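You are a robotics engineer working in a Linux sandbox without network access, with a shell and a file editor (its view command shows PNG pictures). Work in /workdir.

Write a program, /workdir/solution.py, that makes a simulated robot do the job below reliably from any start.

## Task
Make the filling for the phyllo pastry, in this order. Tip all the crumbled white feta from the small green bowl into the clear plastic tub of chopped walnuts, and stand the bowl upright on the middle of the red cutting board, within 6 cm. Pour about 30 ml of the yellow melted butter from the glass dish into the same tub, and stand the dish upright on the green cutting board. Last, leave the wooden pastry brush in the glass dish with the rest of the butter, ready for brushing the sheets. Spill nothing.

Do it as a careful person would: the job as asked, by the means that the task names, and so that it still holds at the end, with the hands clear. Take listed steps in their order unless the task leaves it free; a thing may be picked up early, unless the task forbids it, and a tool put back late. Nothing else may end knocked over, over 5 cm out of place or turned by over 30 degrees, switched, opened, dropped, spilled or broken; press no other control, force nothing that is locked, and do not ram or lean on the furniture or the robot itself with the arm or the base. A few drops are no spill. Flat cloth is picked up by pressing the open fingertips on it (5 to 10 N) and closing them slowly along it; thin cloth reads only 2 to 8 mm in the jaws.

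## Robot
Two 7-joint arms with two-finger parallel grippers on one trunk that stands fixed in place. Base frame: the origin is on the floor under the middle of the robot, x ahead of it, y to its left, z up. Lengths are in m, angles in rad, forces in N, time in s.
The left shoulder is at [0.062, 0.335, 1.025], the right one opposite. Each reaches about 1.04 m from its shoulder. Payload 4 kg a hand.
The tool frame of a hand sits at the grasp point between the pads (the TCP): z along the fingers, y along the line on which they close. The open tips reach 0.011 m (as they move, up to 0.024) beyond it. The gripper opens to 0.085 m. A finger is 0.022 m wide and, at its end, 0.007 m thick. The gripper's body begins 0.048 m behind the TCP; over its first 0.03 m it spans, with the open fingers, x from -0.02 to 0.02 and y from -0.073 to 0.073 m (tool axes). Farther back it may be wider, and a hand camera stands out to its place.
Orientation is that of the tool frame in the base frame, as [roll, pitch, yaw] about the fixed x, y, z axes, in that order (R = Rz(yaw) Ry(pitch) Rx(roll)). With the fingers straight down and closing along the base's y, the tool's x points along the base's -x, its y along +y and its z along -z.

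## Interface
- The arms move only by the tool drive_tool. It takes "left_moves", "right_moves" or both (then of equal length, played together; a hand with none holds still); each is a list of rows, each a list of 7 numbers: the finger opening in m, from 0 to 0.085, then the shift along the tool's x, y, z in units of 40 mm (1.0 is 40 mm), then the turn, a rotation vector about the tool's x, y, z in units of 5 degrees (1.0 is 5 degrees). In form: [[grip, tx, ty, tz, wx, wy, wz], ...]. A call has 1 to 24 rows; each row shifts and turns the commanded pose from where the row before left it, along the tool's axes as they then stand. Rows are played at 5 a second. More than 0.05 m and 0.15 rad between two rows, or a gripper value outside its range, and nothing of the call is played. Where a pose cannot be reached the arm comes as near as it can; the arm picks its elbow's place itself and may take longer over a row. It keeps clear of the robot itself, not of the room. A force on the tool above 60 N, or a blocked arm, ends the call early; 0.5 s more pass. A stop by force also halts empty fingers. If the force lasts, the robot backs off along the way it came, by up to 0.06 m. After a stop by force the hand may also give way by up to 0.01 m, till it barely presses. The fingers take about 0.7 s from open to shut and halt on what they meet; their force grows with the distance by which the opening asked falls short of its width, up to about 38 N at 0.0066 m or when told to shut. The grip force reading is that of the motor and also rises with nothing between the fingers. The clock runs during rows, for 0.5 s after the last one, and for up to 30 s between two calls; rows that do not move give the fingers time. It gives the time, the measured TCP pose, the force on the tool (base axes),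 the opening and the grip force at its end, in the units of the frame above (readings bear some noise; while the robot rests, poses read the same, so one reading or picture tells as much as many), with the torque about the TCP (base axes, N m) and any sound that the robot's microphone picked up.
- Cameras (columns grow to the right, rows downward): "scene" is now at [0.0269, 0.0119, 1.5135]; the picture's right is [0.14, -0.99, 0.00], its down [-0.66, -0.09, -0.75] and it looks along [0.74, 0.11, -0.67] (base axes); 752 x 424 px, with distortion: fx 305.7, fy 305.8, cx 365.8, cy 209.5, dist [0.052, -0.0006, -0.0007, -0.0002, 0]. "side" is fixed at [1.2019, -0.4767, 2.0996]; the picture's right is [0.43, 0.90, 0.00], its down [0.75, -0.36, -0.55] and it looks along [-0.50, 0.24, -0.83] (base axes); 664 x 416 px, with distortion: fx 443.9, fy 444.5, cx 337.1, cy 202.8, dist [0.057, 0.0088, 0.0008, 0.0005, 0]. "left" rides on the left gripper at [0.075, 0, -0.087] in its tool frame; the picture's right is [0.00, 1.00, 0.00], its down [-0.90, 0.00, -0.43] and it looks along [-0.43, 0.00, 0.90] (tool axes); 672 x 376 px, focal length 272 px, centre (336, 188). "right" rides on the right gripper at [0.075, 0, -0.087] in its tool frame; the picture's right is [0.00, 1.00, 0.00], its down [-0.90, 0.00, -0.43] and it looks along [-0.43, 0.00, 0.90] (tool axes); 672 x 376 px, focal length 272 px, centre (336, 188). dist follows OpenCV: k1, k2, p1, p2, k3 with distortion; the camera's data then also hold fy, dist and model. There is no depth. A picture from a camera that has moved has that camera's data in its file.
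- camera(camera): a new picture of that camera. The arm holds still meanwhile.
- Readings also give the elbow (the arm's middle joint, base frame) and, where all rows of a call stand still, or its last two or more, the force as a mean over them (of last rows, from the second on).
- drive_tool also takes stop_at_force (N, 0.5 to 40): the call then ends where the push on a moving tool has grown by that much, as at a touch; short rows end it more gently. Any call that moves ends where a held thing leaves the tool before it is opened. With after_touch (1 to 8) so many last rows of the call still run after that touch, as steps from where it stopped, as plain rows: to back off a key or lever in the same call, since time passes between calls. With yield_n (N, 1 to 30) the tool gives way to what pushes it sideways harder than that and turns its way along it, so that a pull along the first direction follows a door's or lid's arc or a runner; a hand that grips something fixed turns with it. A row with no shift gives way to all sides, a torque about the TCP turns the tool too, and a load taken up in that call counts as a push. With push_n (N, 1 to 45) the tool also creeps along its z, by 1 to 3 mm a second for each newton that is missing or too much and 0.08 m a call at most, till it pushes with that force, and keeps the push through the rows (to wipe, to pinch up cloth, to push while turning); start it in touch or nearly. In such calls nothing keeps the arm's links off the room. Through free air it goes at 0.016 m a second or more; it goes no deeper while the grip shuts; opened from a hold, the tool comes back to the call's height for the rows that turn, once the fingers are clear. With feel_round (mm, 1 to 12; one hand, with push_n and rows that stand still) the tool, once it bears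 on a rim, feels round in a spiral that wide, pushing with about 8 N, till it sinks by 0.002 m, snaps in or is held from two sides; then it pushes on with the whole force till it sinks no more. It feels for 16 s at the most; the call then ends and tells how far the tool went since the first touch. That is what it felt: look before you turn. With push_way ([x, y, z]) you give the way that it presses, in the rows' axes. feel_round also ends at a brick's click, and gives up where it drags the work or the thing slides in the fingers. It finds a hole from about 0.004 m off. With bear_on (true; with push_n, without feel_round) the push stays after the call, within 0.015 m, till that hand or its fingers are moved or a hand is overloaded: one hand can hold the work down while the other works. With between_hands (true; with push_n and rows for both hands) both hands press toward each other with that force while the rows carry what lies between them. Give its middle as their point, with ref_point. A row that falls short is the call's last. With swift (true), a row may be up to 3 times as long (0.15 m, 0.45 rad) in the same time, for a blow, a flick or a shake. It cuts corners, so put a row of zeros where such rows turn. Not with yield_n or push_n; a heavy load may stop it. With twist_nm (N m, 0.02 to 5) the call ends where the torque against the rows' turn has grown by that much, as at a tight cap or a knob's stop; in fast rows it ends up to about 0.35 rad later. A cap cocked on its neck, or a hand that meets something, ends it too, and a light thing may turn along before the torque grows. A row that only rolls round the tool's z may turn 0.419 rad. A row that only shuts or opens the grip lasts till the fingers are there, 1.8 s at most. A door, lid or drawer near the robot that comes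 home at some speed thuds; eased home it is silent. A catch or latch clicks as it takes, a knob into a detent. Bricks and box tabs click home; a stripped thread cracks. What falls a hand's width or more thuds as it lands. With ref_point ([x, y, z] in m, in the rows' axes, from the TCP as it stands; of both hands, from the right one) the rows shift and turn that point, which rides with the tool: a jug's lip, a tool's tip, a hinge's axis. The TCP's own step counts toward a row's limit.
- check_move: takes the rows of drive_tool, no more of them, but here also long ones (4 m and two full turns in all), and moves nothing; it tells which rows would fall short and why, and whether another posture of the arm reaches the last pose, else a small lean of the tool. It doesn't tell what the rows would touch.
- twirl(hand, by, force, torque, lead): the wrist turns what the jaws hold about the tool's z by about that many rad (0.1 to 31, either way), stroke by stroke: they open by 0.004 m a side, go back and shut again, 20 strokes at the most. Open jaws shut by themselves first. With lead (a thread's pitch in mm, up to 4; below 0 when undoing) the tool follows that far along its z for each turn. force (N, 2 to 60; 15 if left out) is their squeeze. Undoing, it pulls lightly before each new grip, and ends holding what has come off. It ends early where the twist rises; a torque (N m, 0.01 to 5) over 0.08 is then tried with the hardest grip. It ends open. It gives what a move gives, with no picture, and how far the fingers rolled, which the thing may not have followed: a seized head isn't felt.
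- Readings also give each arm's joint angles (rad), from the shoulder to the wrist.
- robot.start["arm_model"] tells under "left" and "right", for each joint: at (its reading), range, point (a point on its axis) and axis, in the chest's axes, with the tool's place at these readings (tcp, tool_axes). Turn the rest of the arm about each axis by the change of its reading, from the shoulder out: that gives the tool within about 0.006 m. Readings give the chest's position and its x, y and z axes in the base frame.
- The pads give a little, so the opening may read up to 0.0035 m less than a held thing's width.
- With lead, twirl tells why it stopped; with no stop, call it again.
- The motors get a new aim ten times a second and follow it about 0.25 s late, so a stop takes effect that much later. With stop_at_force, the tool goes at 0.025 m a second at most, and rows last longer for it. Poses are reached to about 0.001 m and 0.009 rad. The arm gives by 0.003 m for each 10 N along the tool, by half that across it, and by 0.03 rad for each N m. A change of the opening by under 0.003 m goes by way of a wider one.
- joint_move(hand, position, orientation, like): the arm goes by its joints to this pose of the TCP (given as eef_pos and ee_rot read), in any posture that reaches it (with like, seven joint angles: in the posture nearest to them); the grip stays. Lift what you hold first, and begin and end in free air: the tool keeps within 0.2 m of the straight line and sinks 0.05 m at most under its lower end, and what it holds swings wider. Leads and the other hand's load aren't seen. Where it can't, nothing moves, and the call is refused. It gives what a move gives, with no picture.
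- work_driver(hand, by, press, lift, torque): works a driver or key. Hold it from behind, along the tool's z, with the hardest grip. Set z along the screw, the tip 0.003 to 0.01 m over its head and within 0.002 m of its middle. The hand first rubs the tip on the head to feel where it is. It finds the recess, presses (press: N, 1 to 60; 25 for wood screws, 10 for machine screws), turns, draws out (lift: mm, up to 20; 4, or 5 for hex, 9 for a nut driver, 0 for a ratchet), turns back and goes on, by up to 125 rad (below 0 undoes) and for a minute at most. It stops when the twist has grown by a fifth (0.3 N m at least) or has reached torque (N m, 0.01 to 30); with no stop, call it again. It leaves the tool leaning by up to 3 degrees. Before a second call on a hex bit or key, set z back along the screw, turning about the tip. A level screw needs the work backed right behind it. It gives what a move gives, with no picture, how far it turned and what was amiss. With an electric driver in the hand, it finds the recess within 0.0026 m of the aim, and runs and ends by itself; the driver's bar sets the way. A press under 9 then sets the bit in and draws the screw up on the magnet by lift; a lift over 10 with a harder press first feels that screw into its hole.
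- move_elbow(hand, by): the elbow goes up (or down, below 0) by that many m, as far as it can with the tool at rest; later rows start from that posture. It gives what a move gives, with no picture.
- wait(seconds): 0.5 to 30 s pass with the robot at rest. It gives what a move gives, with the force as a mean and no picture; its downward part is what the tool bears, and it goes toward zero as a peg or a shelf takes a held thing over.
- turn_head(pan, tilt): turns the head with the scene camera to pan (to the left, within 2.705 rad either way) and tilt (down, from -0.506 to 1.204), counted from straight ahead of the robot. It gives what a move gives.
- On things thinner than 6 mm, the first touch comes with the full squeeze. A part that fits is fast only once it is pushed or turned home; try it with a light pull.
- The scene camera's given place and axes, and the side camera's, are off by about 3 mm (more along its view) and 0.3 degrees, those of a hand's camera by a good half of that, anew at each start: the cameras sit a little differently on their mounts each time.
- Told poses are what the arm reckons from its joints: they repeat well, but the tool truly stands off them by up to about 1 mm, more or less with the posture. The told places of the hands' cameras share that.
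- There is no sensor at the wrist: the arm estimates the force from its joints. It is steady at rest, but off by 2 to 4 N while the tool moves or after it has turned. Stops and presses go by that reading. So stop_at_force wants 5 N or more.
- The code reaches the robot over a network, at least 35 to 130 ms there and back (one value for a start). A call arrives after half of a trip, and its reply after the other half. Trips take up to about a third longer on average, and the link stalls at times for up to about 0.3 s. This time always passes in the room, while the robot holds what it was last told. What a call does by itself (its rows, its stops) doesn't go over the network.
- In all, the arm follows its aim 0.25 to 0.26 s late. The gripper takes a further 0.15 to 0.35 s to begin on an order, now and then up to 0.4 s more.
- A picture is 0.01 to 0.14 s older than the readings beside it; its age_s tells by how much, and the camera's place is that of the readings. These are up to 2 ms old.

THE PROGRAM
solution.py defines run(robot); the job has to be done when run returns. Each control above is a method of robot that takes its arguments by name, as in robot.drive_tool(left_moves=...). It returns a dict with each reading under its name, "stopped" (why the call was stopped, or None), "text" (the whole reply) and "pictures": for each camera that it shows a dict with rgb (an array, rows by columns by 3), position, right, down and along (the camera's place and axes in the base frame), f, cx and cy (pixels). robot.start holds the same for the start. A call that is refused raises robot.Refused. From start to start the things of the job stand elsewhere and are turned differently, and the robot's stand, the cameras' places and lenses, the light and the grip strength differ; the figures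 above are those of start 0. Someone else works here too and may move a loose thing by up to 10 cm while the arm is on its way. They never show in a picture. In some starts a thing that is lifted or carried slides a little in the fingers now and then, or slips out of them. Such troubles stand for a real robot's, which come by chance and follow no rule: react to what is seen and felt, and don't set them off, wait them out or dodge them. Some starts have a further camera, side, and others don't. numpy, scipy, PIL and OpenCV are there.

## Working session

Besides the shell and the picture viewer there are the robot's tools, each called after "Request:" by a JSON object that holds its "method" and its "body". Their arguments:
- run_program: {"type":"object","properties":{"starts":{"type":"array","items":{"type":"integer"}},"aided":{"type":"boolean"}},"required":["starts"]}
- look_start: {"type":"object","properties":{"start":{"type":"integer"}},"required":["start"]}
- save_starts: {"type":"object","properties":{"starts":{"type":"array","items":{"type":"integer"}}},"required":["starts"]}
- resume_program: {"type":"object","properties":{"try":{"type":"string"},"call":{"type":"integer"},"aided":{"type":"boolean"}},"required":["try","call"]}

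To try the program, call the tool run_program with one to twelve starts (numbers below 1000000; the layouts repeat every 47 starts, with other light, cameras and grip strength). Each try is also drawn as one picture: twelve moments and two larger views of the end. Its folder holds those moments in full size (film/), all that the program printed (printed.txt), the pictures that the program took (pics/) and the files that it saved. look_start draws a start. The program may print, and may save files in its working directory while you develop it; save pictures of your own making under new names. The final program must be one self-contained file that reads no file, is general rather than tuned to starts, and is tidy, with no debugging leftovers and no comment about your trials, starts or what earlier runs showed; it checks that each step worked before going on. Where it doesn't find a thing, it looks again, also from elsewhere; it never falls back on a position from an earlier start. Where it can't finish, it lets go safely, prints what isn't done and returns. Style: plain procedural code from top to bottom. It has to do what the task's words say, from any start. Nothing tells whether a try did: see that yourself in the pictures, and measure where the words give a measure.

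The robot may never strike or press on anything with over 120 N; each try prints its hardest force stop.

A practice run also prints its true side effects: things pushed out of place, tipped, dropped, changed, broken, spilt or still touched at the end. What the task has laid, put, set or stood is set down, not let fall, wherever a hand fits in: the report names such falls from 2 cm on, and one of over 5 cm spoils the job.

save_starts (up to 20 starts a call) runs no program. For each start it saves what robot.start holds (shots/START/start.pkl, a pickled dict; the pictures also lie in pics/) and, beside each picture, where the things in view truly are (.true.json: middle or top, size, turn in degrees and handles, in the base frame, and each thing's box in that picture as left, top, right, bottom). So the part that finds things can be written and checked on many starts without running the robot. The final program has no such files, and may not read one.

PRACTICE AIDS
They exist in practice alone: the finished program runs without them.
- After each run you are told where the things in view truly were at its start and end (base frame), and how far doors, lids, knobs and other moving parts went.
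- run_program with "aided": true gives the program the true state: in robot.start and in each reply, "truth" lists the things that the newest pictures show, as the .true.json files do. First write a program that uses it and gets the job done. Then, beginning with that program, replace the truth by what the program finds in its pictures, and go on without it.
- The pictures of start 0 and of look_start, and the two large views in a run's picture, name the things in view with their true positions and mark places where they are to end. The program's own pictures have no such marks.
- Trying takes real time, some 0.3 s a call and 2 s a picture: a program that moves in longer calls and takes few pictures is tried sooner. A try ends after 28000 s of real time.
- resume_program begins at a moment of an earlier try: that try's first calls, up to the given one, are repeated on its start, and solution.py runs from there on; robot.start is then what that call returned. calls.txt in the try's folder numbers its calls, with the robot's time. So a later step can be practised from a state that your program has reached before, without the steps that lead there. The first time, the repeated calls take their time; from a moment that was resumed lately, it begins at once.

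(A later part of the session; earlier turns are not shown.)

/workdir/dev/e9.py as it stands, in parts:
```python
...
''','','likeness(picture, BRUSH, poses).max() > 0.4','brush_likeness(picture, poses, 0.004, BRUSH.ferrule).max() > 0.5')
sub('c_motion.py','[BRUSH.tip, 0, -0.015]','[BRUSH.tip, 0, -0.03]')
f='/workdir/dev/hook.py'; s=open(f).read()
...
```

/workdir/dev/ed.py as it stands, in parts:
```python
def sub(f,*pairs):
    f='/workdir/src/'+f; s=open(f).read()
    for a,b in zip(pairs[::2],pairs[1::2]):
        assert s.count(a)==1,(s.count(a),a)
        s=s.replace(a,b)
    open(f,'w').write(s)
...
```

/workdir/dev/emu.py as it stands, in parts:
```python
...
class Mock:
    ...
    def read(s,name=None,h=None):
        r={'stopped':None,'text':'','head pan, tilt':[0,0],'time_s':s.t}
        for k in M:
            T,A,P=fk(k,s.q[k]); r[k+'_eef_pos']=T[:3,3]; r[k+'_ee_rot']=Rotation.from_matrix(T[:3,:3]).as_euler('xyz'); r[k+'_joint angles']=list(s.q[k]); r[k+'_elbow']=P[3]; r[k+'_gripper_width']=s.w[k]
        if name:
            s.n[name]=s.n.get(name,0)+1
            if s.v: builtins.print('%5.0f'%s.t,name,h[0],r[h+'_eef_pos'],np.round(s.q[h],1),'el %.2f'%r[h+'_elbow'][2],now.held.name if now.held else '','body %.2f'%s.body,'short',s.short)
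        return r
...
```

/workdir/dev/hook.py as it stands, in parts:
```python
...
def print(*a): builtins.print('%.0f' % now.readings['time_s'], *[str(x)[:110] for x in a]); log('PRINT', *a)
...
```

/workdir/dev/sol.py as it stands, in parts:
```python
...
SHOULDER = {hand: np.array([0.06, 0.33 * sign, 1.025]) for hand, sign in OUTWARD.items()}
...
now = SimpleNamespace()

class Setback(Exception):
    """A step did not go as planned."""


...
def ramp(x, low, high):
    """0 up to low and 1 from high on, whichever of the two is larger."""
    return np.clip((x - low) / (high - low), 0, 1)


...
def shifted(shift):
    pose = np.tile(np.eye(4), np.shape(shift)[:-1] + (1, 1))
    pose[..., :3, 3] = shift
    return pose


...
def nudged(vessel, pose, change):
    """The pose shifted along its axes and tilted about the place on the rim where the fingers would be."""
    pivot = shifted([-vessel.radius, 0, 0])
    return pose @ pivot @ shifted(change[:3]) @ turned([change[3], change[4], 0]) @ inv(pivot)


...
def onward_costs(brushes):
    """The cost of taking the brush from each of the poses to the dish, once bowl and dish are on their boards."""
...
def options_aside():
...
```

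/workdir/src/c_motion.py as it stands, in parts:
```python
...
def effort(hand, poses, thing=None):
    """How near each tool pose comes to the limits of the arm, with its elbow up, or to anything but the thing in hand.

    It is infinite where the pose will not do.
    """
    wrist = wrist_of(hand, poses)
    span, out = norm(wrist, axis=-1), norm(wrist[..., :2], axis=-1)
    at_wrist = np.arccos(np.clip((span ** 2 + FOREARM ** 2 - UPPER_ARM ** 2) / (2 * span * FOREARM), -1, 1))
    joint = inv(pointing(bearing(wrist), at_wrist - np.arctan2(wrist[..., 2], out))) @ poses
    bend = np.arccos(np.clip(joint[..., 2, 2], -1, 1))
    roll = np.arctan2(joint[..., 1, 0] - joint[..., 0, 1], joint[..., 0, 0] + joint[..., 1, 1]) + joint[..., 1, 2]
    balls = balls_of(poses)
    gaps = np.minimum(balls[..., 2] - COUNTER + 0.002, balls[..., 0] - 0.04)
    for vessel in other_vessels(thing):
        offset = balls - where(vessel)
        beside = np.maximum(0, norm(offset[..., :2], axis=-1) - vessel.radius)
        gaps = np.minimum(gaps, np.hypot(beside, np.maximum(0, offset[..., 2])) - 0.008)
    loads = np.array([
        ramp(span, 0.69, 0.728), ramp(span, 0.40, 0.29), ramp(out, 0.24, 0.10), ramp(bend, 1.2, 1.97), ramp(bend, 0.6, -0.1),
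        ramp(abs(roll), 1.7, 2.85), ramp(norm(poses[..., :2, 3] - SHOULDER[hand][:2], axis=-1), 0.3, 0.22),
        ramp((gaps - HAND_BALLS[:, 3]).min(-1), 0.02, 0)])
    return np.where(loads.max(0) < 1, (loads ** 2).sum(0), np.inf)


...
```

```bash
cd /workdir && cat src/d_job.py
```

```text
# ---------------------------------------------------------------- finding things

def head_picture(pan):
    now.readings = now.robot.turn_head(pan=float(pan), tilt=0.75)
    return take_picture("scene")


def find_boards():
    for hand in SHOULDER:
        park(hand, unwind=True)
    first = now.readings["head pan, tilt"][0]
    for pan in (0, 0.4, -0.4, 0.9, -0.9):
        picture = head_picture(first + pan)
        for board in (RED, GREEN):
            if board.name not in now.poses:
                recognise_board(picture, board)
        if RED.name in now.poses and GREEN.name in now.poses:
            glimpse(picture, TUB, (where(RED) + where(GREEN)) / 2, 0.36)
            glimpse(picture, BRUSH, where(RED), 0.24)
            return
    raise Setback("the cutting boards were not found")


def look_at(hand, target, distance, slant=0.0):
    """A picture of the target by the hand's camera, from the side by the slant; None if out of reach."""
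    yaws, pitches = np.arange(-60, 61, 20) * DEG, np.arange(65, 10, -5) * DEG
    turns = pointing(bearing(target - SHOULDER[hand]) + yaws[:, None], pitches)
    poses = shifted(target) @ turns @ shifted(-LENS - distance * LENS_AXIS)
    costs = effort(hand, poses) + abs(yaws[:, None] - slant) + abs(pitches - (55 * DEG - 0.6 * abs(slant)))
    for index in cheapest(costs, 1):
        travel(hand, poses[index])
        return take_picture(hand)
    return None


def nearest_hand(point):
    return min(SHOULDER, key=lambda hand: norm(point - SHOULDER[hand]))


def look_closely(hand, thing):
    """Looks for the thing where it was last seen, from up to three sides. Tells whether it is there."""
    for distance, slant in ((0.24, 0), (0.3, 0.7), (0.3, -0.7)):
        near = where(thing)
        picture = look_at(hand, near, distance, slant) or look_at(nearest_hand(near), near, distance, slant)
        if picture and recognise(picture, thing, near, 0.16):
            for neighbour in (TUB, BOWL, DISH):
                if neighbour is not thing:
                    recognise(picture, neighbour, near, 0.2)
            return True
    return False


def find(hand, thing):
    """Finds the thing, with this hand's camera if it can; searches the workplace if it must."""
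    if thing.name in now.poses and look_closely(hand, thing):
        return
    middle, leftward = (where(RED) + where(GREEN)) / 2, unit(where(GREEN) - where(RED))
    back = np.cross(leftward, UP)
    back *= np.sign(back @ middle)
    views = [(hand, where(RED) if thing is BRUSH else middle + 0.25 * back - 0.15 * leftward), ("scene", middle)]
    views += [(None, middle + far * back + left * leftward)
              for far, left in ((0.25, -0.35), (0.25, 0.05), (0, -0.3), (-0.1, 0), (0, 0.3))]
    for camera, target in views:
        if camera == "scene":
            for busy in sorted(now.out):
                park(busy)
            picture = head_picture(bearing(target))
        else:
            picture = look_at(camera or nearest_hand(target), target, 0.42)
        if picture and glimpse(picture, thing, target, 0.48) and look_closely(hand, thing):
            return
    now.poses.pop(thing.name, None)
    raise Setback(f"the {thing.name} was not found")


# ---------------------------------------------------------------- handling the bowl and the dish

def pinch(vessel, side, pitch):
    """The hold on the vessel's wall at its -x side, with the fingers along the rim and pitched down."""
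    depth = min(vessel.deepest, 0.053 * np.sin(pitch))
    behind = min(depth / np.tan(pitch), 0.0375 * np.cos(pitch))
    ahead = min(depth * np.tan(pitch), 0.022 * np.sin(pitch))
    chord = vessel.wall - (behind + ahead) ** 2 / (16 * vessel.radius)
    return (shifted([-chord, 0, 0]) @ pitched(-vessel.lean) @ shifted([0, side * (behind - ahead) / 2, -depth])
            @ pointing(side * np.pi / 2, pitch) @ shifted([0.011, 0, -0.024]))


def backed_off(grips):
    """Where the open fingers are just clear of the rim."""
    return grips @ shifted([0.02, 0, -0.055])


def grip_options(hand, vessel, hold, spots):
    """Tool poses and their costs for the vessel upright at each of the spots, turned every way."""
    grips = shifted(np.reshape(spots, (-1, 1, 3))) @ yawed(all_round(48)) @ hold
    return grips, (effort(hand, grips, vessel) + effort(hand, backed_off(grips), vessel)) / 2


def tipped(vessel, hold, way, tilt):
    """The tool pose with the vessel tilted, its lip over the tub and its foot just above it.

    The way tells the bearing in which it is tilted, and which place on its rim is the lip.
    """
    toward, round_rim = way.T
    below_lip = ((vessel.outline - [vessel.radius, 0]) @ [np.sin(tilt), -np.cos(tilt)]).max()
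    lip = shifted(where(TUB) + UP * (0.02 + below_lip)) @ yawed(toward) @ shifted([vessel.lead, 0, 0])
    return lip @ pitched(tilt) @ shifted([-vessel.radius, 0, 0]) @ yawed(-np.sign(hold[1, 2]) * round_rim) @ hold


def tipping(vessel, hold, way, start, end, step=8 * DEG):
    return [tipped(vessel, hold, way, tilt) for tilt in np.linspace(start, end, int(abs(end - start) / step) + 2)]


def pour_options(hand, vessel, hold):
    ways = np.array(list(product(all_round(48), np.radians(vessel.lips))))
    poses = np.array(tipping(vessel, hold, ways, 0, vessel.full_tilt, 30 * DEG))
    return ways, effort(hand, poses, vessel).max(0) + 0.4 * abs(ways[:, 1] - ways[0, 1])


def room_at(vessel, spots):
    """How much room is left round the vessel if it stands at each of the spots."""
    gaps = [norm((spots - where(other))[:, :2], axis=1) - other.radius for other in other_vessels(vessel)]
    if BRUSH.name in now.poses:
        gaps.append(gap_to_brush(now.poses[BRUSH.name], spots) - 0.023)
    return np.min([np.ones(len(spots)), *gaps], 0) - vessel.radius


def final_spots(vessel):
    """Where the vessel may end, with a cost that grows away from the middle of its board."""
    if vessel is BOWL:
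        offsets = np.vstack([ring(0, 0, 1), ring(0.015, 0, 8), ring(0.03, 0, 12)])
        spots, costs = standing(vessel, where(RED) + offsets), 40 * norm(offsets, axis=1)
    else:
        offsets = square(0.1, 0.05) * [1.1, 0.6, 0]
        spots, costs = standing(vessel, placed(now.poses[GREEN.name], offsets)), 6 * norm(offsets, axis=1)
    return spots, np.where(room_at(vessel, spots) > 0.01, costs, np.inf)


def carry_options(hand, vessel, pitches, spots, spot_costs, pours):
    """The ways in which the hand can pick the vessel up, pour from it and stand it on one of the spots."""
    options = []
    for (rank, pitch), side in product(enumerate(pitches), (1, -1)):
        hold = pinch(vessel, side, pitch * DEG)
        grips, costs = grip_options(hand, vessel, hold, where(vessel))
        for index in cheapest(costs, 1):
            cost = 0.3 * rank + 0.5 * costs[index]
            cost += (grip_options(hand, vessel, hold, spots)[1].min(1) + spot_costs).min()
            cost += np.sort(pour_options(hand, vessel, hold)[1])[:3].mean() if pours else 0
            if np.isfinite(cost):
                options.append(SimpleNamespace(cost=cost, hand=hand, hold=hold, grip=grips[index]))
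    return options


def best_of(options):
    """The cheapest option. A change of hands costs extra, and so does a hold like one that led to a dead end."""
    def cost(option):
        dead_ends = sum(hand == option.hand and hold[:3, 2] @ option.hold[:3, 2] > 0.9 for hand, hold in now.dead_ends)
        return option.cost + 0.7 * (option.hand not in now.out) + 3 * dead_ends
    return min(options, key=cost)


def slide_of(vessel, hold):
    """How far the vessel's wall has slid toward the fingertips since it was gripped."""
    wall = [-vessel.radius, 0, 0]
    return placed(inv(hold), wall)[2] - placed(inv(now.first_hold), wall)[2]


def check_hold(hand, vessel):
    """Measures how the vessel sits in the fingers, as it may sag or slide. Gives the picture, and the fit or None."""
    picture, tool = take_picture(hand), tool_pose(hand)
    guesses = [nudged(vessel, tool @ shifted([slide / 4, 0, slide]) @ inv(now.first_hold), [0, 0, 0, 0, 0.03 + 7 * slide])
               for slide in (0, 0.007, 0.014, 0.021)]
    fits = [fit_rim(picture, vessel, guess, (0.0015, 0.004, 0.004, 0.06, 0.06), now.level * (vessel is DISH))
            for guess in guesses + [tool @ inv(now.hold)]]
    before = slide_of(vessel, now.hold)
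    best = max(fits, key=lambda fit: fit.strength - 2 * abs(slide_of(vessel, inv(fit.pose) @ tool) - before))
    if best.strength < 0.22:
        return picture, None
    now.hold, now.level = inv(best.pose) @ tool, best.level or now.level
    return picture, best


def insist_on_hold(hand, vessel):
    """Checks that the vessel sits deep enough in the fingers to pour from it. Gives the fit."""
    for _ in range(3):
        fit = check_hold(hand, vessel)[1]
        if fit and slide_of(vessel, now.hold) < 0.014:
            return fit
    raise Setback(f"the {vessel.name} does not sit in the fingers as it should")


def pick_up_vessel(vessel, options):
    """Lifts the vessel a little by the best of the options. Gives the hand that holds it."""
    if not options:
        raise Setback(f"no hand can take the {vessel.name} from where it stands")
    choice = best_of(options)
    hand, planned_at = choice.hand, where(vessel)
    now.opening[hand] = WALL_GRIP + PLAY
    approach(hand, backed_off(choice.grip))
    if not recognise(take_picture(hand), vessel, planned_at, 0.16) or norm(where(vessel) - planned_at) > 0.012:
        raise Setback(f"the {vessel.name} is not where it was")
    grip = shifted((where(vessel) - planned_at) * [1, 1, 0]) @ choice.grip
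    move(hand, [backed_off(grip), grip], 0.07)
    width = set_fingers(hand, 0.0)
    if not 0.003 < width < 0.015:
        release(hand)
        move(hand, [backed_off(grip)], 0.07)
        raise Setback(f"the fingers missed the wall of the {vessel.name}")
    now.held, now.hold, now.first_hold, now.holder = vessel, choice.hold, choice.hold, hand
    move(hand, [blend(grip, aloft(hand, grip, vessel, now.hold), 0.2)], 0.03)
    insist_on_hold(hand, vessel)
    return hand


def carry(hand, goals, costs, then=lambda index: [], straight=False):
    """Carries the held thing to the best goal from which the arm can go on. Gives that goal's index."""
    keep_elbow_up(hand)
    turning = 1 - goals[..., :3, 2] @ tool_pose(hand)[:3, 2]
    for index in cheapest(costs + 0.1 * turning, 30):
        way = [goals[index]] if straight else route_to(hand, goals[index])
        if np.isfinite(effort(hand, np.array(way[-11:]), now.held)).all() and in_reach(hand, way + then(index)):
            move(hand, way, *((0.05, 0.2) if straight else (0.13, 0.45) if now.held is DISH else (0.2, 0.65)))
            keep_elbow_up(hand)
            return index
    now.dead_ends.append((hand, now.first_hold))
    raise Setback(f"the arm cannot take the {now.held.name} where it has to go")


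def past_load(hand, picture):
    """The hand's picture with the held thing marked as hidden."""
    outline = ring(0.03) * [4.5, 1, 1] if now.held is BRUSH else ring(now.held.radius + 0.005)
    return masked(picture, [placed(tool_pose(hand) @ inv(now.hold), outline)])


def check_target(hand, target, turns, costs):
    """Carries the held thing to the target vessel and looks past it, as that may have been moved meanwhile.

    The tool is turned as in one of the given poses.
    """
    side = -1 if inv(now.hold)[1, 3] > 0 else 1
    sights = unit(LENS_AXIS + [[[0.15, 0.5 * side, 0.07]], [[-0.2, 0.6 * side, -0.1]]])
    for distance in (0.24, 0.33, 0.27):
        expected = where(target)
        views = shifted(expected - turns[:, :3, 3]) @ turns @ shifted(-LENS - distance * sights)
        carry(hand, views, effort(hand, views, now.held) + np.minimum(costs, 2) + [[0], [0.4]])
        picture = past_load(hand, take_picture(hand) if now.held is BRUSH else check_hold(hand, now.held)[0])
        if not recognise(picture, target, expected, 0.16):
            glimpse(picture, target, expected, 0.16)
        elif norm(where(target) - expected) < 0.03:
            return
    raise Setback(f"the {target.name} is not where it was")


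def stand_down(hand, vessel, spots, spot_costs, straight=False):
    """Stands the held vessel on the best of the spots, lets go, and checks that it stands there."""
    grips, costs = grip_options(hand, vessel, now.hold, spots)
    index = carry(hand, raised(grips, 0.03), costs + spot_costs[:, None], lambda at: [grips[at]], straight)
    goal = grips[index] @ inv(now.hold)
    picture = past_load(hand, check_hold(hand, vessel)[0])
    if recognise(picture, BRUSH, goal[:3, 3], 0.16) and room_at(vessel, goal[None, :3, 3])[0] < -0.005:
        raise Setback(f"the brush lies where the {vessel.name} is to stand")
    grip = goal @ now.hold
    move(hand, [raised(grip, 0.012)], 0.04, 0.2)
    for _ in range(3):
        drive(hand, [raised(grip, -0.01)], 0.012, 0.2, stop_at_force=6)
        if tool_pose(hand)[2, 3] < grip[2, 3] + 0.008:
            break
    release(hand)
    now.held, now.poses[vessel.name] = None, goal
    move(hand, [backed_off(tool_pose(hand))], 0.08)
    if not recognise(take_picture(hand), vessel, goal[:3, 3], 0.04):
        raise Setback(f"the {vessel.name} is not where it was set down")


def bring_to_tub(hand, vessel):
    """Brings the held vessel upright over the tub. Gives the way in which it will be tilted."""
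    ways, costs = pour_options(hand, vessel, now.hold)
    check_target(hand, TUB, tipped(vessel, now.hold, ways, 0), costs)
    ways, costs = pour_options(hand, vessel, now.hold)
    return ways[carry(hand, tipped(vessel, now.hold, ways, 0), costs,
                      lambda at: tipping(vessel, now.hold, ways[at], 0, vessel.full_tilt, 20 * DEG))]


def tip_feta(hand):
    way = bring_to_tub(hand, BOWL)
    insist_on_hold(hand, BOWL)
    move(hand, tipping(BOWL, now.hold, way, 0, BOWL.dry_tilt), 0.1, 0.3)
    keep_elbow_up(hand)
    move(hand, tipping(BOWL, now.hold, way, BOWL.dry_tilt, BOWL.full_tilt), 0.1, 0.2)
    now.readings = now.robot.wait(seconds=1)
    now.poured[BOWL.name] = True
    move(hand, raised(np.array(tipping(BOWL, now.hold, way, BOWL.full_tilt, 0)), 0.015), 0.15, 0.6)


def measure_butter(hand):
    """The millilitres in the held dish, once they have come to rest."""
    amounts = []
    for _ in range(7):
        now.readings = now.robot.wait(seconds=0.5 if amounts else 1)
        fit = insist_on_hold(hand, DISH)
        if fit.level:
            amounts.append(butter_below(fit.level * fit.pose[2, 2], tilt_of(fit.pose)))
        if len(amounts) == 5 or len(amounts) > 1 and np.ptp(amounts[-2:]) < 1.5:
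            return np.median(amounts[-3:])
    now.dead_ends.append((hand, now.first_hold))
    raise Setback("the butter's level cannot be seen")


def pour_butter(hand):
    """Pours in rounds: tilts the dish till it holds only what is to stay, then measures it upright."""
    way = bring_to_tub(hand, DISH)
    tilts = np.arange(24, 60, 0.5) * DEG
    holds = np.array([butter_below(0.0023 - DISH.radius * np.sin(tilt), tilt) for tilt in tilts])
    keep = None
    for _ in range(7):
        left = measure_butter(hand)
        now.butter_at_first = now.butter_at_first or left
        missing = BUTTER_ML - (now.butter_at_first - left)
        if missing < 3:
            now.poured[DISH.name] = True
            return
        keep = (keep or left) - 0.7 * missing
        tilt = np.interp(-keep, -holds, tilts)
        move(hand, tipping(DISH, now.hold, way, 0, DISH.dry_tilt), 0.1, 0.2)
        move(hand, tipping(DISH, now.hold, way, DISH.dry_tilt, tilt), 0.04, 0.09)
        now.readings = now.robot.wait(seconds=2.5)
        move(hand, tipping(DISH, now.hold, way, tilt, 0), 0.1, 0.25)
    raise Setback("the butter does not run as it should")


def fetch_nearer(vessel, hand):
    """Moves the vessel over the bare counter into the hand's reach, with whichever hand gets at it."""
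    start, along = where(vessel), now.poses[GREEN.name][:3, 0]
    forward = np.cross(along, UP) * -np.sign(np.cross(along, UP) @ start)
    spots = standing(vessel, [start + far * forward + aside * along
                              for far in np.arange(0.03, 0.2, 0.02) for aside in (0, 0.04, -0.04, 0.08, -0.08)])
    free = (room_at(vessel, spots) > 0.03) & (room_at(vessel, (start + spots) / 2) > 0.02)
    free &= (margin_on(GREEN, spots) < -0.18) & (abs(margin_on(RED, spots)) > 0.06)
    costs = (4 * norm(spots - start, axis=1) + 10 * abs((spots - start) @ along)
             + 40 * np.maximum(0, norm(spots - SHOULDER[hand], axis=1) - 0.93))
    costs = np.where(free, costs, np.inf)
    options = [option for helper in SHOULDER
               for option in carry_options(helper, vessel, (44, 40, 36, 32, 28, 24), spots, costs, False)]
    stand_down(pick_up_vessel(vessel, options), vessel, spots, costs, straight=True)


def empty_and_stand(vessel, board, pour):
    """Pours from the vessel, unless that is done, and stands it on its board. Gives the hand that did so."""
    pours = not now.poured[vessel.name]
    hand = nearest_hand(where(board))
    if pours:
        find(hand, TUB)
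    for _ in range(3):
        find(hand, vessel)
        options = [option for either in SHOULDER
                   for option in carry_options(either, vessel, vessel.pitches, *final_spots(vessel), pours)]
        if options:
            break
        fetch_nearer(vessel, hand)
    hand = pick_up_vessel(vessel, options)
    move(hand, [aloft(hand, tool_pose(hand), vessel, now.hold)], 0.05)
    if pours:
        pour(hand)
    stand_down(hand, vessel, *final_spots(vessel))
    return hand


def feta_in_bowl(hand):
    """Whether a crumb is seen in the standing bowl, from one of two sides."""
    for slant in (0.4, -0.4):
        picture = look_at(hand, where(BOWL), 0.24, slant)
        if picture and recognise(picture, BOWL, where(BOWL), 0.04) and crumb_in(picture, now.poses[BOWL.name]):
            return True
    return False


# ---------------------------------------------------------------- handling the brush

def brush_holds():
    """Holds across the handle or, at a pinch, the head. They lean along the brush, with the pads down on the board."""
    holds, costs = [], []
    for x, yaw, pitch in product((BRUSH.grip, BRUSH.head), (0, np.pi), np.radians([90, 75, 60, 45, 105])):
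        height = 0.0235 * np.sin(pitch) + 0.011 * abs(np.cos(pitch)) - BRUSH.height - 0.002
        holds.append(shifted([x - 0.012 * np.cos(yaw) * np.cos(pitch), 0, height]) @ pointing(yaw, pitch))
        costs.append(np.cos(pitch) ** 2 + 2 * (x == BRUSH.head))
    return np.array(holds), np.array(costs)


def ways_into_dish(rim):
    """Ways of the brush into the dish: down into the middle, then on till its bristles are at the far wall."""
    stages = [shifted([ahead, 0, DISH_FLOOR + above]) @ pitched(slope * DEG) @ shifted([-BRUSH.tip, 0, BRUSH.height])
              for ahead, above, slope in ((0.008, 0.07, 33), (0.012, 0.006, 37), (0.036, 0, 28))]
    return (shifted(rim) @ yawed(all_round(24)))[:, None] @ np.array(stages)


def places_aside():
    """Poses of the brush on the red board, clear of its middle and of the vessels."""
    poses = now.poses[RED.name] @ shifted(square(0.14, 0.028) + UP * BRUSH.height)[:, None] @ yawed(all_round(24))
    poses = poses.reshape(-1, 4, 4)
    ends = poses[:, None, :3, 3] + np.array([[BRUSH.tip], [-BRUSH.tip]]) * poses[:, None, :3, 0]
    return np.array([pose for pose in poses[margin_on(RED, ends).min(1) > 0.015]
                     if gap_to_brush(pose, where(RED)) > 0.105
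                     and all(gap_to_brush(pose, where(v)) > v.radius + 0.035 for v in other_vessels(BRUSH))])


def taking_costs(hand, brushes):
    """The cost of each hold on the brush lying at each of the poses."""
    holds, costs = brush_holds()
    grips = brushes[..., None, :, :] @ holds
    return costs + np.maximum(effort(hand, grips), effort(hand, raised(grips, 0.05)))


def dipping_costs(hand):
    """The cost of laying the brush into the dish with each hold."""
    return effort(hand, ways_into_dish(where(DISH))[:, :, None] @ brush_holds()[0]).max(1).min(0)


def onward_costs(brushes):
    """The cost of taking the brush from each of the poses to the dish, once bowl and dish are on their boards."""
    present = now.poses
    now.poses = {**present, **{vessel.name: shifted(standing(vessel, where(board)))
                               for vessel, board in ((BOWL, RED), (DISH, GREEN)) if not now.poured[vessel.name]}}
    costs = np.min([(taking_costs(hand, brushes) + dipping_costs(hand)).min(-1) for hand in SHOULDER], 0)
    now.poses = present
    return costs


def options_aside():
    places, options = places_aside(), []
    onward = onward_costs(places)
    for hand in SHOULDER:
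        costs = taking_costs(hand, now.poses[BRUSH.name]) + taking_costs(hand, places) + onward[:, None]
        for place, hold in cheapest(costs, 1):
            options.append(SimpleNamespace(
                cost=costs[place, hold], hand=hand, hold=brush_holds()[0][hold], place=places[place]))
    return options


def options_into_dish():
    options = []
    for hand in SHOULDER:
        costs = taking_costs(hand, now.poses[BRUSH.name]) + dipping_costs(hand)
        for hold in cheapest(costs, 1):
            options.append(SimpleNamespace(cost=costs[hold], hand=hand, hold=brush_holds()[0][hold]))
    return options


def pick_up_brush(options):
    """Lifts the brush by the best of the options, and gives that option."""
    if not options:
        raise Setback("no hand can take the brush from where it lies")
    choice = best_of(options)
    hand, hold, planned_at = choice.hand, choice.hold, where(BRUSH)
    width = 2 * np.interp(hold[0, 3], *BRUSH.outline.T)
    now.opening[hand] = width + PLAY
    approach(hand, raised(now.poses[BRUSH.name] @ hold, 0.05))
    if not recognise(take_picture(hand), BRUSH, planned_at, 0.04) or norm(where(BRUSH) - planned_at) > 0.02:
        raise Setback("the brush is not where it was")
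    grip = now.poses[BRUSH.name] @ hold
    move(hand, [raised(grip, 0.03), grip], 0.05)
    if not -0.011 < set_fingers(hand, 0.0) - width < 0.005:
        raise Setback("the fingers missed the brush")
    now.held, now.hold, now.first_hold, now.holder = BRUSH, hold, hold, hand
    move(hand, [raised(grip, 0.05)], 0.06)
    return choice


def lay_brush(hand, ways):
    """Lays the held brush down along the best of the ways, each of three poses, and draws the hand away."""
    grips = ways @ now.hold
    way = ways[carry(hand, grips[:, 0], effort(hand, grips).max(1), lambda at: list(grips[at]))]
    move(hand, way[:2] @ now.hold, 0.07)
    move(hand, way[2:] @ now.hold, 0.03, 0.15)
    release(hand)
    now.held, now.poses[BRUSH.name] = None, way[-1]
    clear = tool_pose(hand) @ shifted([0, 0, -0.045])
    drive(hand, [clear, raised(clear, 0.04)], 0.1, 0.3)


def put_brush_aside():
    choice = pick_up_brush(options_aside())
    lay_brush(choice.hand, np.array([[raised(choice.place, height) for height in (0.04, 0.01, 0.0005)]]))
    find(choice.hand, BRUSH)


def brush_in_dish(hand):
    """Whether the brush is seen to lean in the dish, with its bristles down in the butter."""
    pivot = shifted(where(DISH))
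    turns = pivot @ yawed(np.arange(-40, 41, 2) * DEG) @ inv(pivot) @ now.poses[BRUSH.name]
    poses = (turns[:, None] @ shifted(square(0.018, 0.003))).reshape(-1, 4, 4)
    for slant in (0.7, -0.7, 0):
        picture = look_at(hand, where(DISH), 0.32, slant)
        if picture and outline_likeness(picture, BRUSH, poses, 0.004, BRUSH.ferrule).max() > 0.5:
            return True
    return False


# ---------------------------------------------------------------- the job

def add_feta():
    hand = nearest_hand(where(RED))
    find(hand, BRUSH)
    brush = now.poses[BRUSH.name]
    if gap_to_brush(brush, where(RED)) < BOWL.radius + 0.04 or onward_costs(brush) > 1.3:
        put_brush_aside()
    if feta_in_bowl(empty_and_stand(BOWL, RED, tip_feta)):
        now.poured[BOWL.name] = False
        if feta_in_bowl(empty_and_stand(BOWL, RED, tip_feta)):
            print("Not done: tip out the last crumbs of feta.")


def add_butter():
    empty_and_stand(DISH, GREEN, pour_butter)


def leave_brush():
    hand = nearest_hand(where(DISH))
    if BRUSH.name in now.poses and tilt_of(now.poses[BRUSH.name]) > 10 * DEG and brush_in_dish(hand):
        return
    find(hand, BRUSH)
    if norm((where(BOWL) - where(RED))[:2]) > 0.045:
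        add_feta()
    if not options_into_dish():
        put_brush_aside()
    hand = pick_up_brush(options_into_dish()).hand
    costs = effort(hand, ways_into_dish(where(DISH)) @ now.hold).max(1)
    check_target(hand, DISH, yawed(all_round(len(costs))) @ now.hold, costs)
    lay_brush(hand, ways_into_dish(where(DISH)))
    if not brush_in_dish(hand):
        raise Setback("the brush does not lean in the dish")


def clear_hands():
    for hand in sorted(now.out):
        park(hand)


def let_go():
    """Puts whatever is held back where it was taken from, or else on its board, and opens the fingers."""
    hand, thing = now.holder, now.held
    if thing is BRUSH:
        move(hand, route_to(hand, raised(now.poses[BRUSH.name] @ now.hold, 0.002)), 0.1)
    elif thing:
        pose = tool_pose(hand) @ inv(now.hold)
        level = pose @ turned(unit(np.cross(UP, pose[2, :3])) * tilt_of(pose))
        drive(hand, [aloft(hand, level @ now.hold, thing, now.hold)], 0.05, 0.3)
        spots, costs = final_spots(thing)
        stand_down(hand, thing, np.vstack([where(thing), spots]), np.append(0, costs + 2))
    now.held = None
    for hand in sorted(now.out):
        if now.opening[hand] == 0:
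            release(hand)


def attempt(step):
    """Tries a step a few times, each time with empty hands. Tells whether it worked."""
    for _ in range(10):
        try:
            let_go()
            step()
            return True
        except (Setback, now.robot.Refused) as setback:
            print(f"Setback: {setback}")
    return False


def run(robot):
    vars(now).update(
        robot=robot, readings=robot.start, poses={}, tints={}, out=set(), opening=dict.fromkeys(SHOULDER, 0.085),
        held=None, hold=None, first_hold=None, holder=None, dead_ends=[],
        poured={BOWL.name: False, DISH.name: False}, level=-0.034, butter_at_first=None)
    steps = [(find_boards, "find the cutting boards"),
             (add_feta, "tip the feta into the tub and stand the bowl on the red board"),
             (add_butter, "pour the butter into the tub and stand the dish on the green board"),
             (leave_brush, "leave the brush in the dish")]
    while steps and attempt(steps[0][0]):
        steps.pop(0)
    attempt(clear_hands)
    for _, task in steps:
        print(f"Not done: {task}.")
```

```bash
cd /workdir/dev && cat ed.py build.sh js.sh sm.sh && cat hook.py | head -120
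```

```text
def sub(f,*pairs):
    f='/workdir/src/'+f; s=open(f).read()
    for a,b in zip(pairs[::2],pairs[1::2]):
        assert s.count(a)==1,(s.count(a),a)
        s=s.replace(a,b)
    open(f,'w').write(s)
def fn(f,name,new):
    import re
    f='/workdir/src/'+f; s=open(f).read()
    a=s.index('def %s('%name); m=re.search(r'\n\n\n',s[a:]); b=a+m.end() if m else len(s)
    open(f,'w').write(s[:a]+(new.strip('\n')+('\n\n\n' if m else '\n') if new else '')+s[b:])
#!/bin/bash
# build.sh [hook...]: joins the parts into dev/sol.py, and with the hooks into solution.py
cd /workdir; cat src/[a-d]_*.py > dev/sol.py; cp dev/sol.py solution.py
for h in "$@"; do cat dev/$h.py >> solution.py; done
python3 -m py_compile solution.py
#!/bin/bash
# joint extremes of each try of a run
for d in /workdir/runs/$1_*; do python3 - $d <<'P'
import re,sys,numpy as np
J=[];E=[];F=[];n=0;T=open(sys.argv[1]+'/log.txt').read()
for l in T.splitlines():
    m=re.search(r'\] \[([-\d. ]+)\] el ([\d.]+) F (\d+)',l)
    if m and float(l.split()[0])>12: J.append([float(x) for x in m[1].split()]);E.append(float(m[2]));F.append(int(m[3]))
J=abs(np.array(J));print(sys.argv[1][18:],J.max(0),min(E),'F',max(F),'elbow',T.count(' move_ '),'joint',T.count(' joint l')+T.count(' joint r'),'chk',T.count(' check '),'leant',T.count('leant'),l.split()[0])
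P
done
#!/bin/bash
cd /workdir; grep -H 'WRONG\|WEAK\|move_' runs/$1*/log.txt | sed 's/runs.0.._//; s/.log.txt//' | cut -c1-120
for s in runs/$1*; do echo ${s#*_} V $(grep measure_butter $s/log.txt | awk 'NR==1{a=$5; printf "%.0f: ", a} NR>1{printf "%.0f ", a-$5}') crumbs $(grep crumb_in $s/log.txt | awk '{print $5}') slide $(for v in bowl dish; do grep "check_hold $v" $s/log.txt | awk '{print $9}' | sort -n | tail -1; done) 'checks' $(grep -c ' check ' $s/log.txt) 'max' $(grep -o ' F [0-9]*' $s/log.txt | sort -k2 -n | tail -1); done


# ---- development hook
import pickle, builtins, time
np.set_printoptions(precision=3, suppress=True, linewidth=200)
_log = open('log.txt', 'w'); _EV = []; _TR = {}; _N = [0]; _FIX = False
_NAME = {'tub': 'deli tub', 'bowl': 'pinch bowl', 'dish': 'butter dish', 'brush': 'pastry brush'}
def log(*a): builtins.print('%6.1f' % now.readings.get('time_s', 0), *a, file=_log, flush=True)
def print(*a): builtins.print('%.0f' % now.readings['time_s'], *[str(x)[:110] for x in a]); log('PRINT', *a)
class _Spy:
    def __init__(s, r): s.r = r; s.Refused = r.Refused; s.start = r.start
    def __getattr__(s, n):
        def f(**k):
            r = getattr(s.r, n)(**k)
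            if n == 'camera': _TR.clear(); _N[0] += 1
            if 'truth' in r: _TR.update({x['name']: x for x in r['truth']})
            if n == 'check_move' and 'every row is in reach' not in r['text']: log('   check', r['text'][:230].replace('\n', ' '))
            if n in ('drive_tool', 'joint_move', 'move_elbow'):
                h = k.get('hand') or ('left' if 'left_moves' in k else 'right'); x = ''
                if now.held and _NAME[now.held.name] in _TR:
                    t = _TR[_NAME[now.held.name]]
                    R = Rotation.from_euler('xyz', r[h + '_ee_rot']).as_matrix()
                    x = 'IN %s %s tilt %s' % (now.held.name, np.round(R.T @ (np.array(t['centre']) - r[h + '_eef_pos']) * 1000), t['tilt'])
                log('  ', n[:5], h[0], r[h + '_eef_pos'], np.round(r[h + '_joint angles'], 1), 'el %.2f' % r[h + '_elbow'][2], 'F %.0f' % norm(r[h + '_contact_force']), 'w', r[h + '_gripper_width'], r[h + '_finger_force'], x,
                    (r['stopped'] or '')[:90], [k_[:60] + (str(v)[:60] if 'ound' in k_ or 'ear' in k_ else '') for k_, v in r.items() if 'joints allow' not in k_ and not k_.startswith(('left_', 'right_', 'chest', 'head', 'stopped', 'text', 'time', 'truth', 'pictures'))] or '')
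            return r
        return f
def _true(thing):
    t = _TR.get(_NAME[thing.name])
    return t and shifted(standing(thing, t['centre'])) @ yawed(t['yaw'] * DEG * (thing is BRUSH))
def _event(**k):
    _EV.append(dict(k, n=_N[0], t=now.readings['time_s'], truth=dict(_TR), poses=dict(now.poses), held=now.held and now.held.name, hold=now.hold, first_hold=now.first_hold, poured=dict(now.poured), level=now.level, tints={k: list(v) for k, v in now.tints.items()},
                    readings={k: v for k, v in now.readings.items() if k.startswith(('left_', 'right_'))}))
    pickle.dump(_EV, open('meta.pkl', 'wb'))
def _wrap_find(f):
    def g(picture, thing, near, reach):
        _event(f=f.__name__, thing=thing.name, near=near, reach=reach)
        before = now.poses.get(thing.name)
        ok = f(picture, thing, near, reach); T = _true(thing); x = ''
        if T is not None:
            at = [BRUSH.grip * (thing is BRUSH), 0, 0]
            err = norm(placed(now.poses[thing.name], at) - placed(T, at)) if ok else 9
            x = 'err %.1f' % (err * 1000) if ok else ''
            due = norm((T[:3, 3] - near)[:2]) < (0.05 if f.__name__ == 'recognise' else reach * 0.8)
            if (ok or due) and err > (0.006 if f.__name__ == 'recognise' else 0.05):
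                x += ' WRONG'
                if _FIX: now.poses[thing.name] = T; ok = True
        if ok or x or reach != 0.2: log('SEE', _N[0], f.__name__, thing.name, ok, where(thing) if ok else '', x)
        return ok
    return g
recognise = _wrap_find(recognise); glimpse = _wrap_find(glimpse)
def _wrap(f, show):
    def g(*a):
        _event(f=f.__name__, args=[getattr(x, 'name', x) for x in a if not isinstance(x, dict)])
        r = f(*a); log('SEE', _N[0], f.__name__, show(a, r)); return r
    return g
def _held(a, r):
    t = _TR.get(_NAME[a[1].name])
    if not r[1]: return 'WEAK'
    f = r[1]; r = r, f.pose
    return '%s s %.2f slide %.0f V %.1f tilt %.1f' % (a[1].name, f.strength, 1000 * slide_of(a[1], now.hold), f.level and butter_below(f.level * f.pose[2, 2], tilt_of(f.pose)), tilt_of(r[1]) / DEG) + (' true %s err %s' % (t['tilt'], np.round(1000 * (placed(r[1], [0, 0, -0.027]) - t['centre']), 1)) if t else '')
check_hold = _wrap(check_hold, _held)
crumb_in = _wrap(crumb_in, lambda a, r: r); feta_in_bowl = _wrap(feta_in_bowl, lambda a, r: r)
brush_in_dish = _wrap(brush_in_dish, lambda a, r: (r, _TR.get('pastry brush', {}).get('tilt')))
measure_butter = _wrap(measure_butter, lambda a, r: '%.1f' % r)
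_run = run
def run(robot):
    _run(_Spy(robot)); log('END')
```

```bash
cd /workdir/dev && cp -r ../src src_v4 && python3 - <<'E'
from ed import *
sub('c_motion.py',
'''    """How near each tool pose comes to the limits of the arm, with its elbow up, or to anything but the thing in hand.

    It is infinite where the pose will not do.
''','''    """How near each tool pose comes to the limits of the arm, elbow up, or to anything but the thing in hand.

    It is infinite where the pose will not do.
''',
'''        ramp(span, 0.69, 0.728), ramp(span, 0.40, 0.29), ramp(out, 0.24, 0.10), ramp(bend, 1.2, 1.97), ramp(bend, 0.6, -0.1),
        ramp(abs(roll), 1.7, 2.85), ramp(norm(poses[..., :2, 3] - SHOULDER[hand][:2], axis=-1), 0.3, 0.22),
''','''        ramp(span, 0.69, 0.728), ramp(span, 0.40, 0.29), ramp(out, 0.24, 0.10),
        ramp(bend, 1.2, 1.97), ramp(bend, 0.6, -0.1), ramp(abs(roll), 1.7, 2.85),
        ramp(norm(poses[..., :2, 3] - SHOULDER[hand][:2], axis=-1), 0.3, 0.22),
''')
sub('d_job.py',
'''    guesses = [nudged(vessel, tool @ shifted([slide / 4, 0, slide]) @ inv(now.first_hold), [0, 0, 0, 0, 0.03 + 7 * slide])
               for slide in (0, 0.007, 0.014, 0.021)]
''','''    guesses = [nudged(vessel, tool @ shifted([slide / 4, 0, slide]) @ inv(now.first_hold),
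                      [0, 0, 0, 0, 0.03 + 7 * slide]) for slide in (0, 0.007, 0.014, 0.021)]
''',
'''or onward_costs(brush) > 1.3:
''','''or onward_costs(brush) > 1.3 and options_aside():
''')
E
./build.sh; awk 'length>120{print FILENAME": "FNR}' sol.py; python3 -m pyflakes sol.py 2>&1 | head; python3 - <<'E'
import re
s=open('/workdir/dev/sol.py').read()
names=re.findall(r'^def (\w+)',s,re.M)+[n for l in re.findall(r'^([A-Z_, ]+) = ',s,re.M) for n in l.split(', ')]
print([n for n in names if len(re.findall(r'\b'+n+r'\b',s))<2])
attrs=set(re.findall(r'(\w+)=',s[:s.index('class Setback')]))
print([a for a in attrs if '.'+a not in s])
E
./build.sh hook
```

```text
python3.13: No module named pyflakes
[]
[]
```

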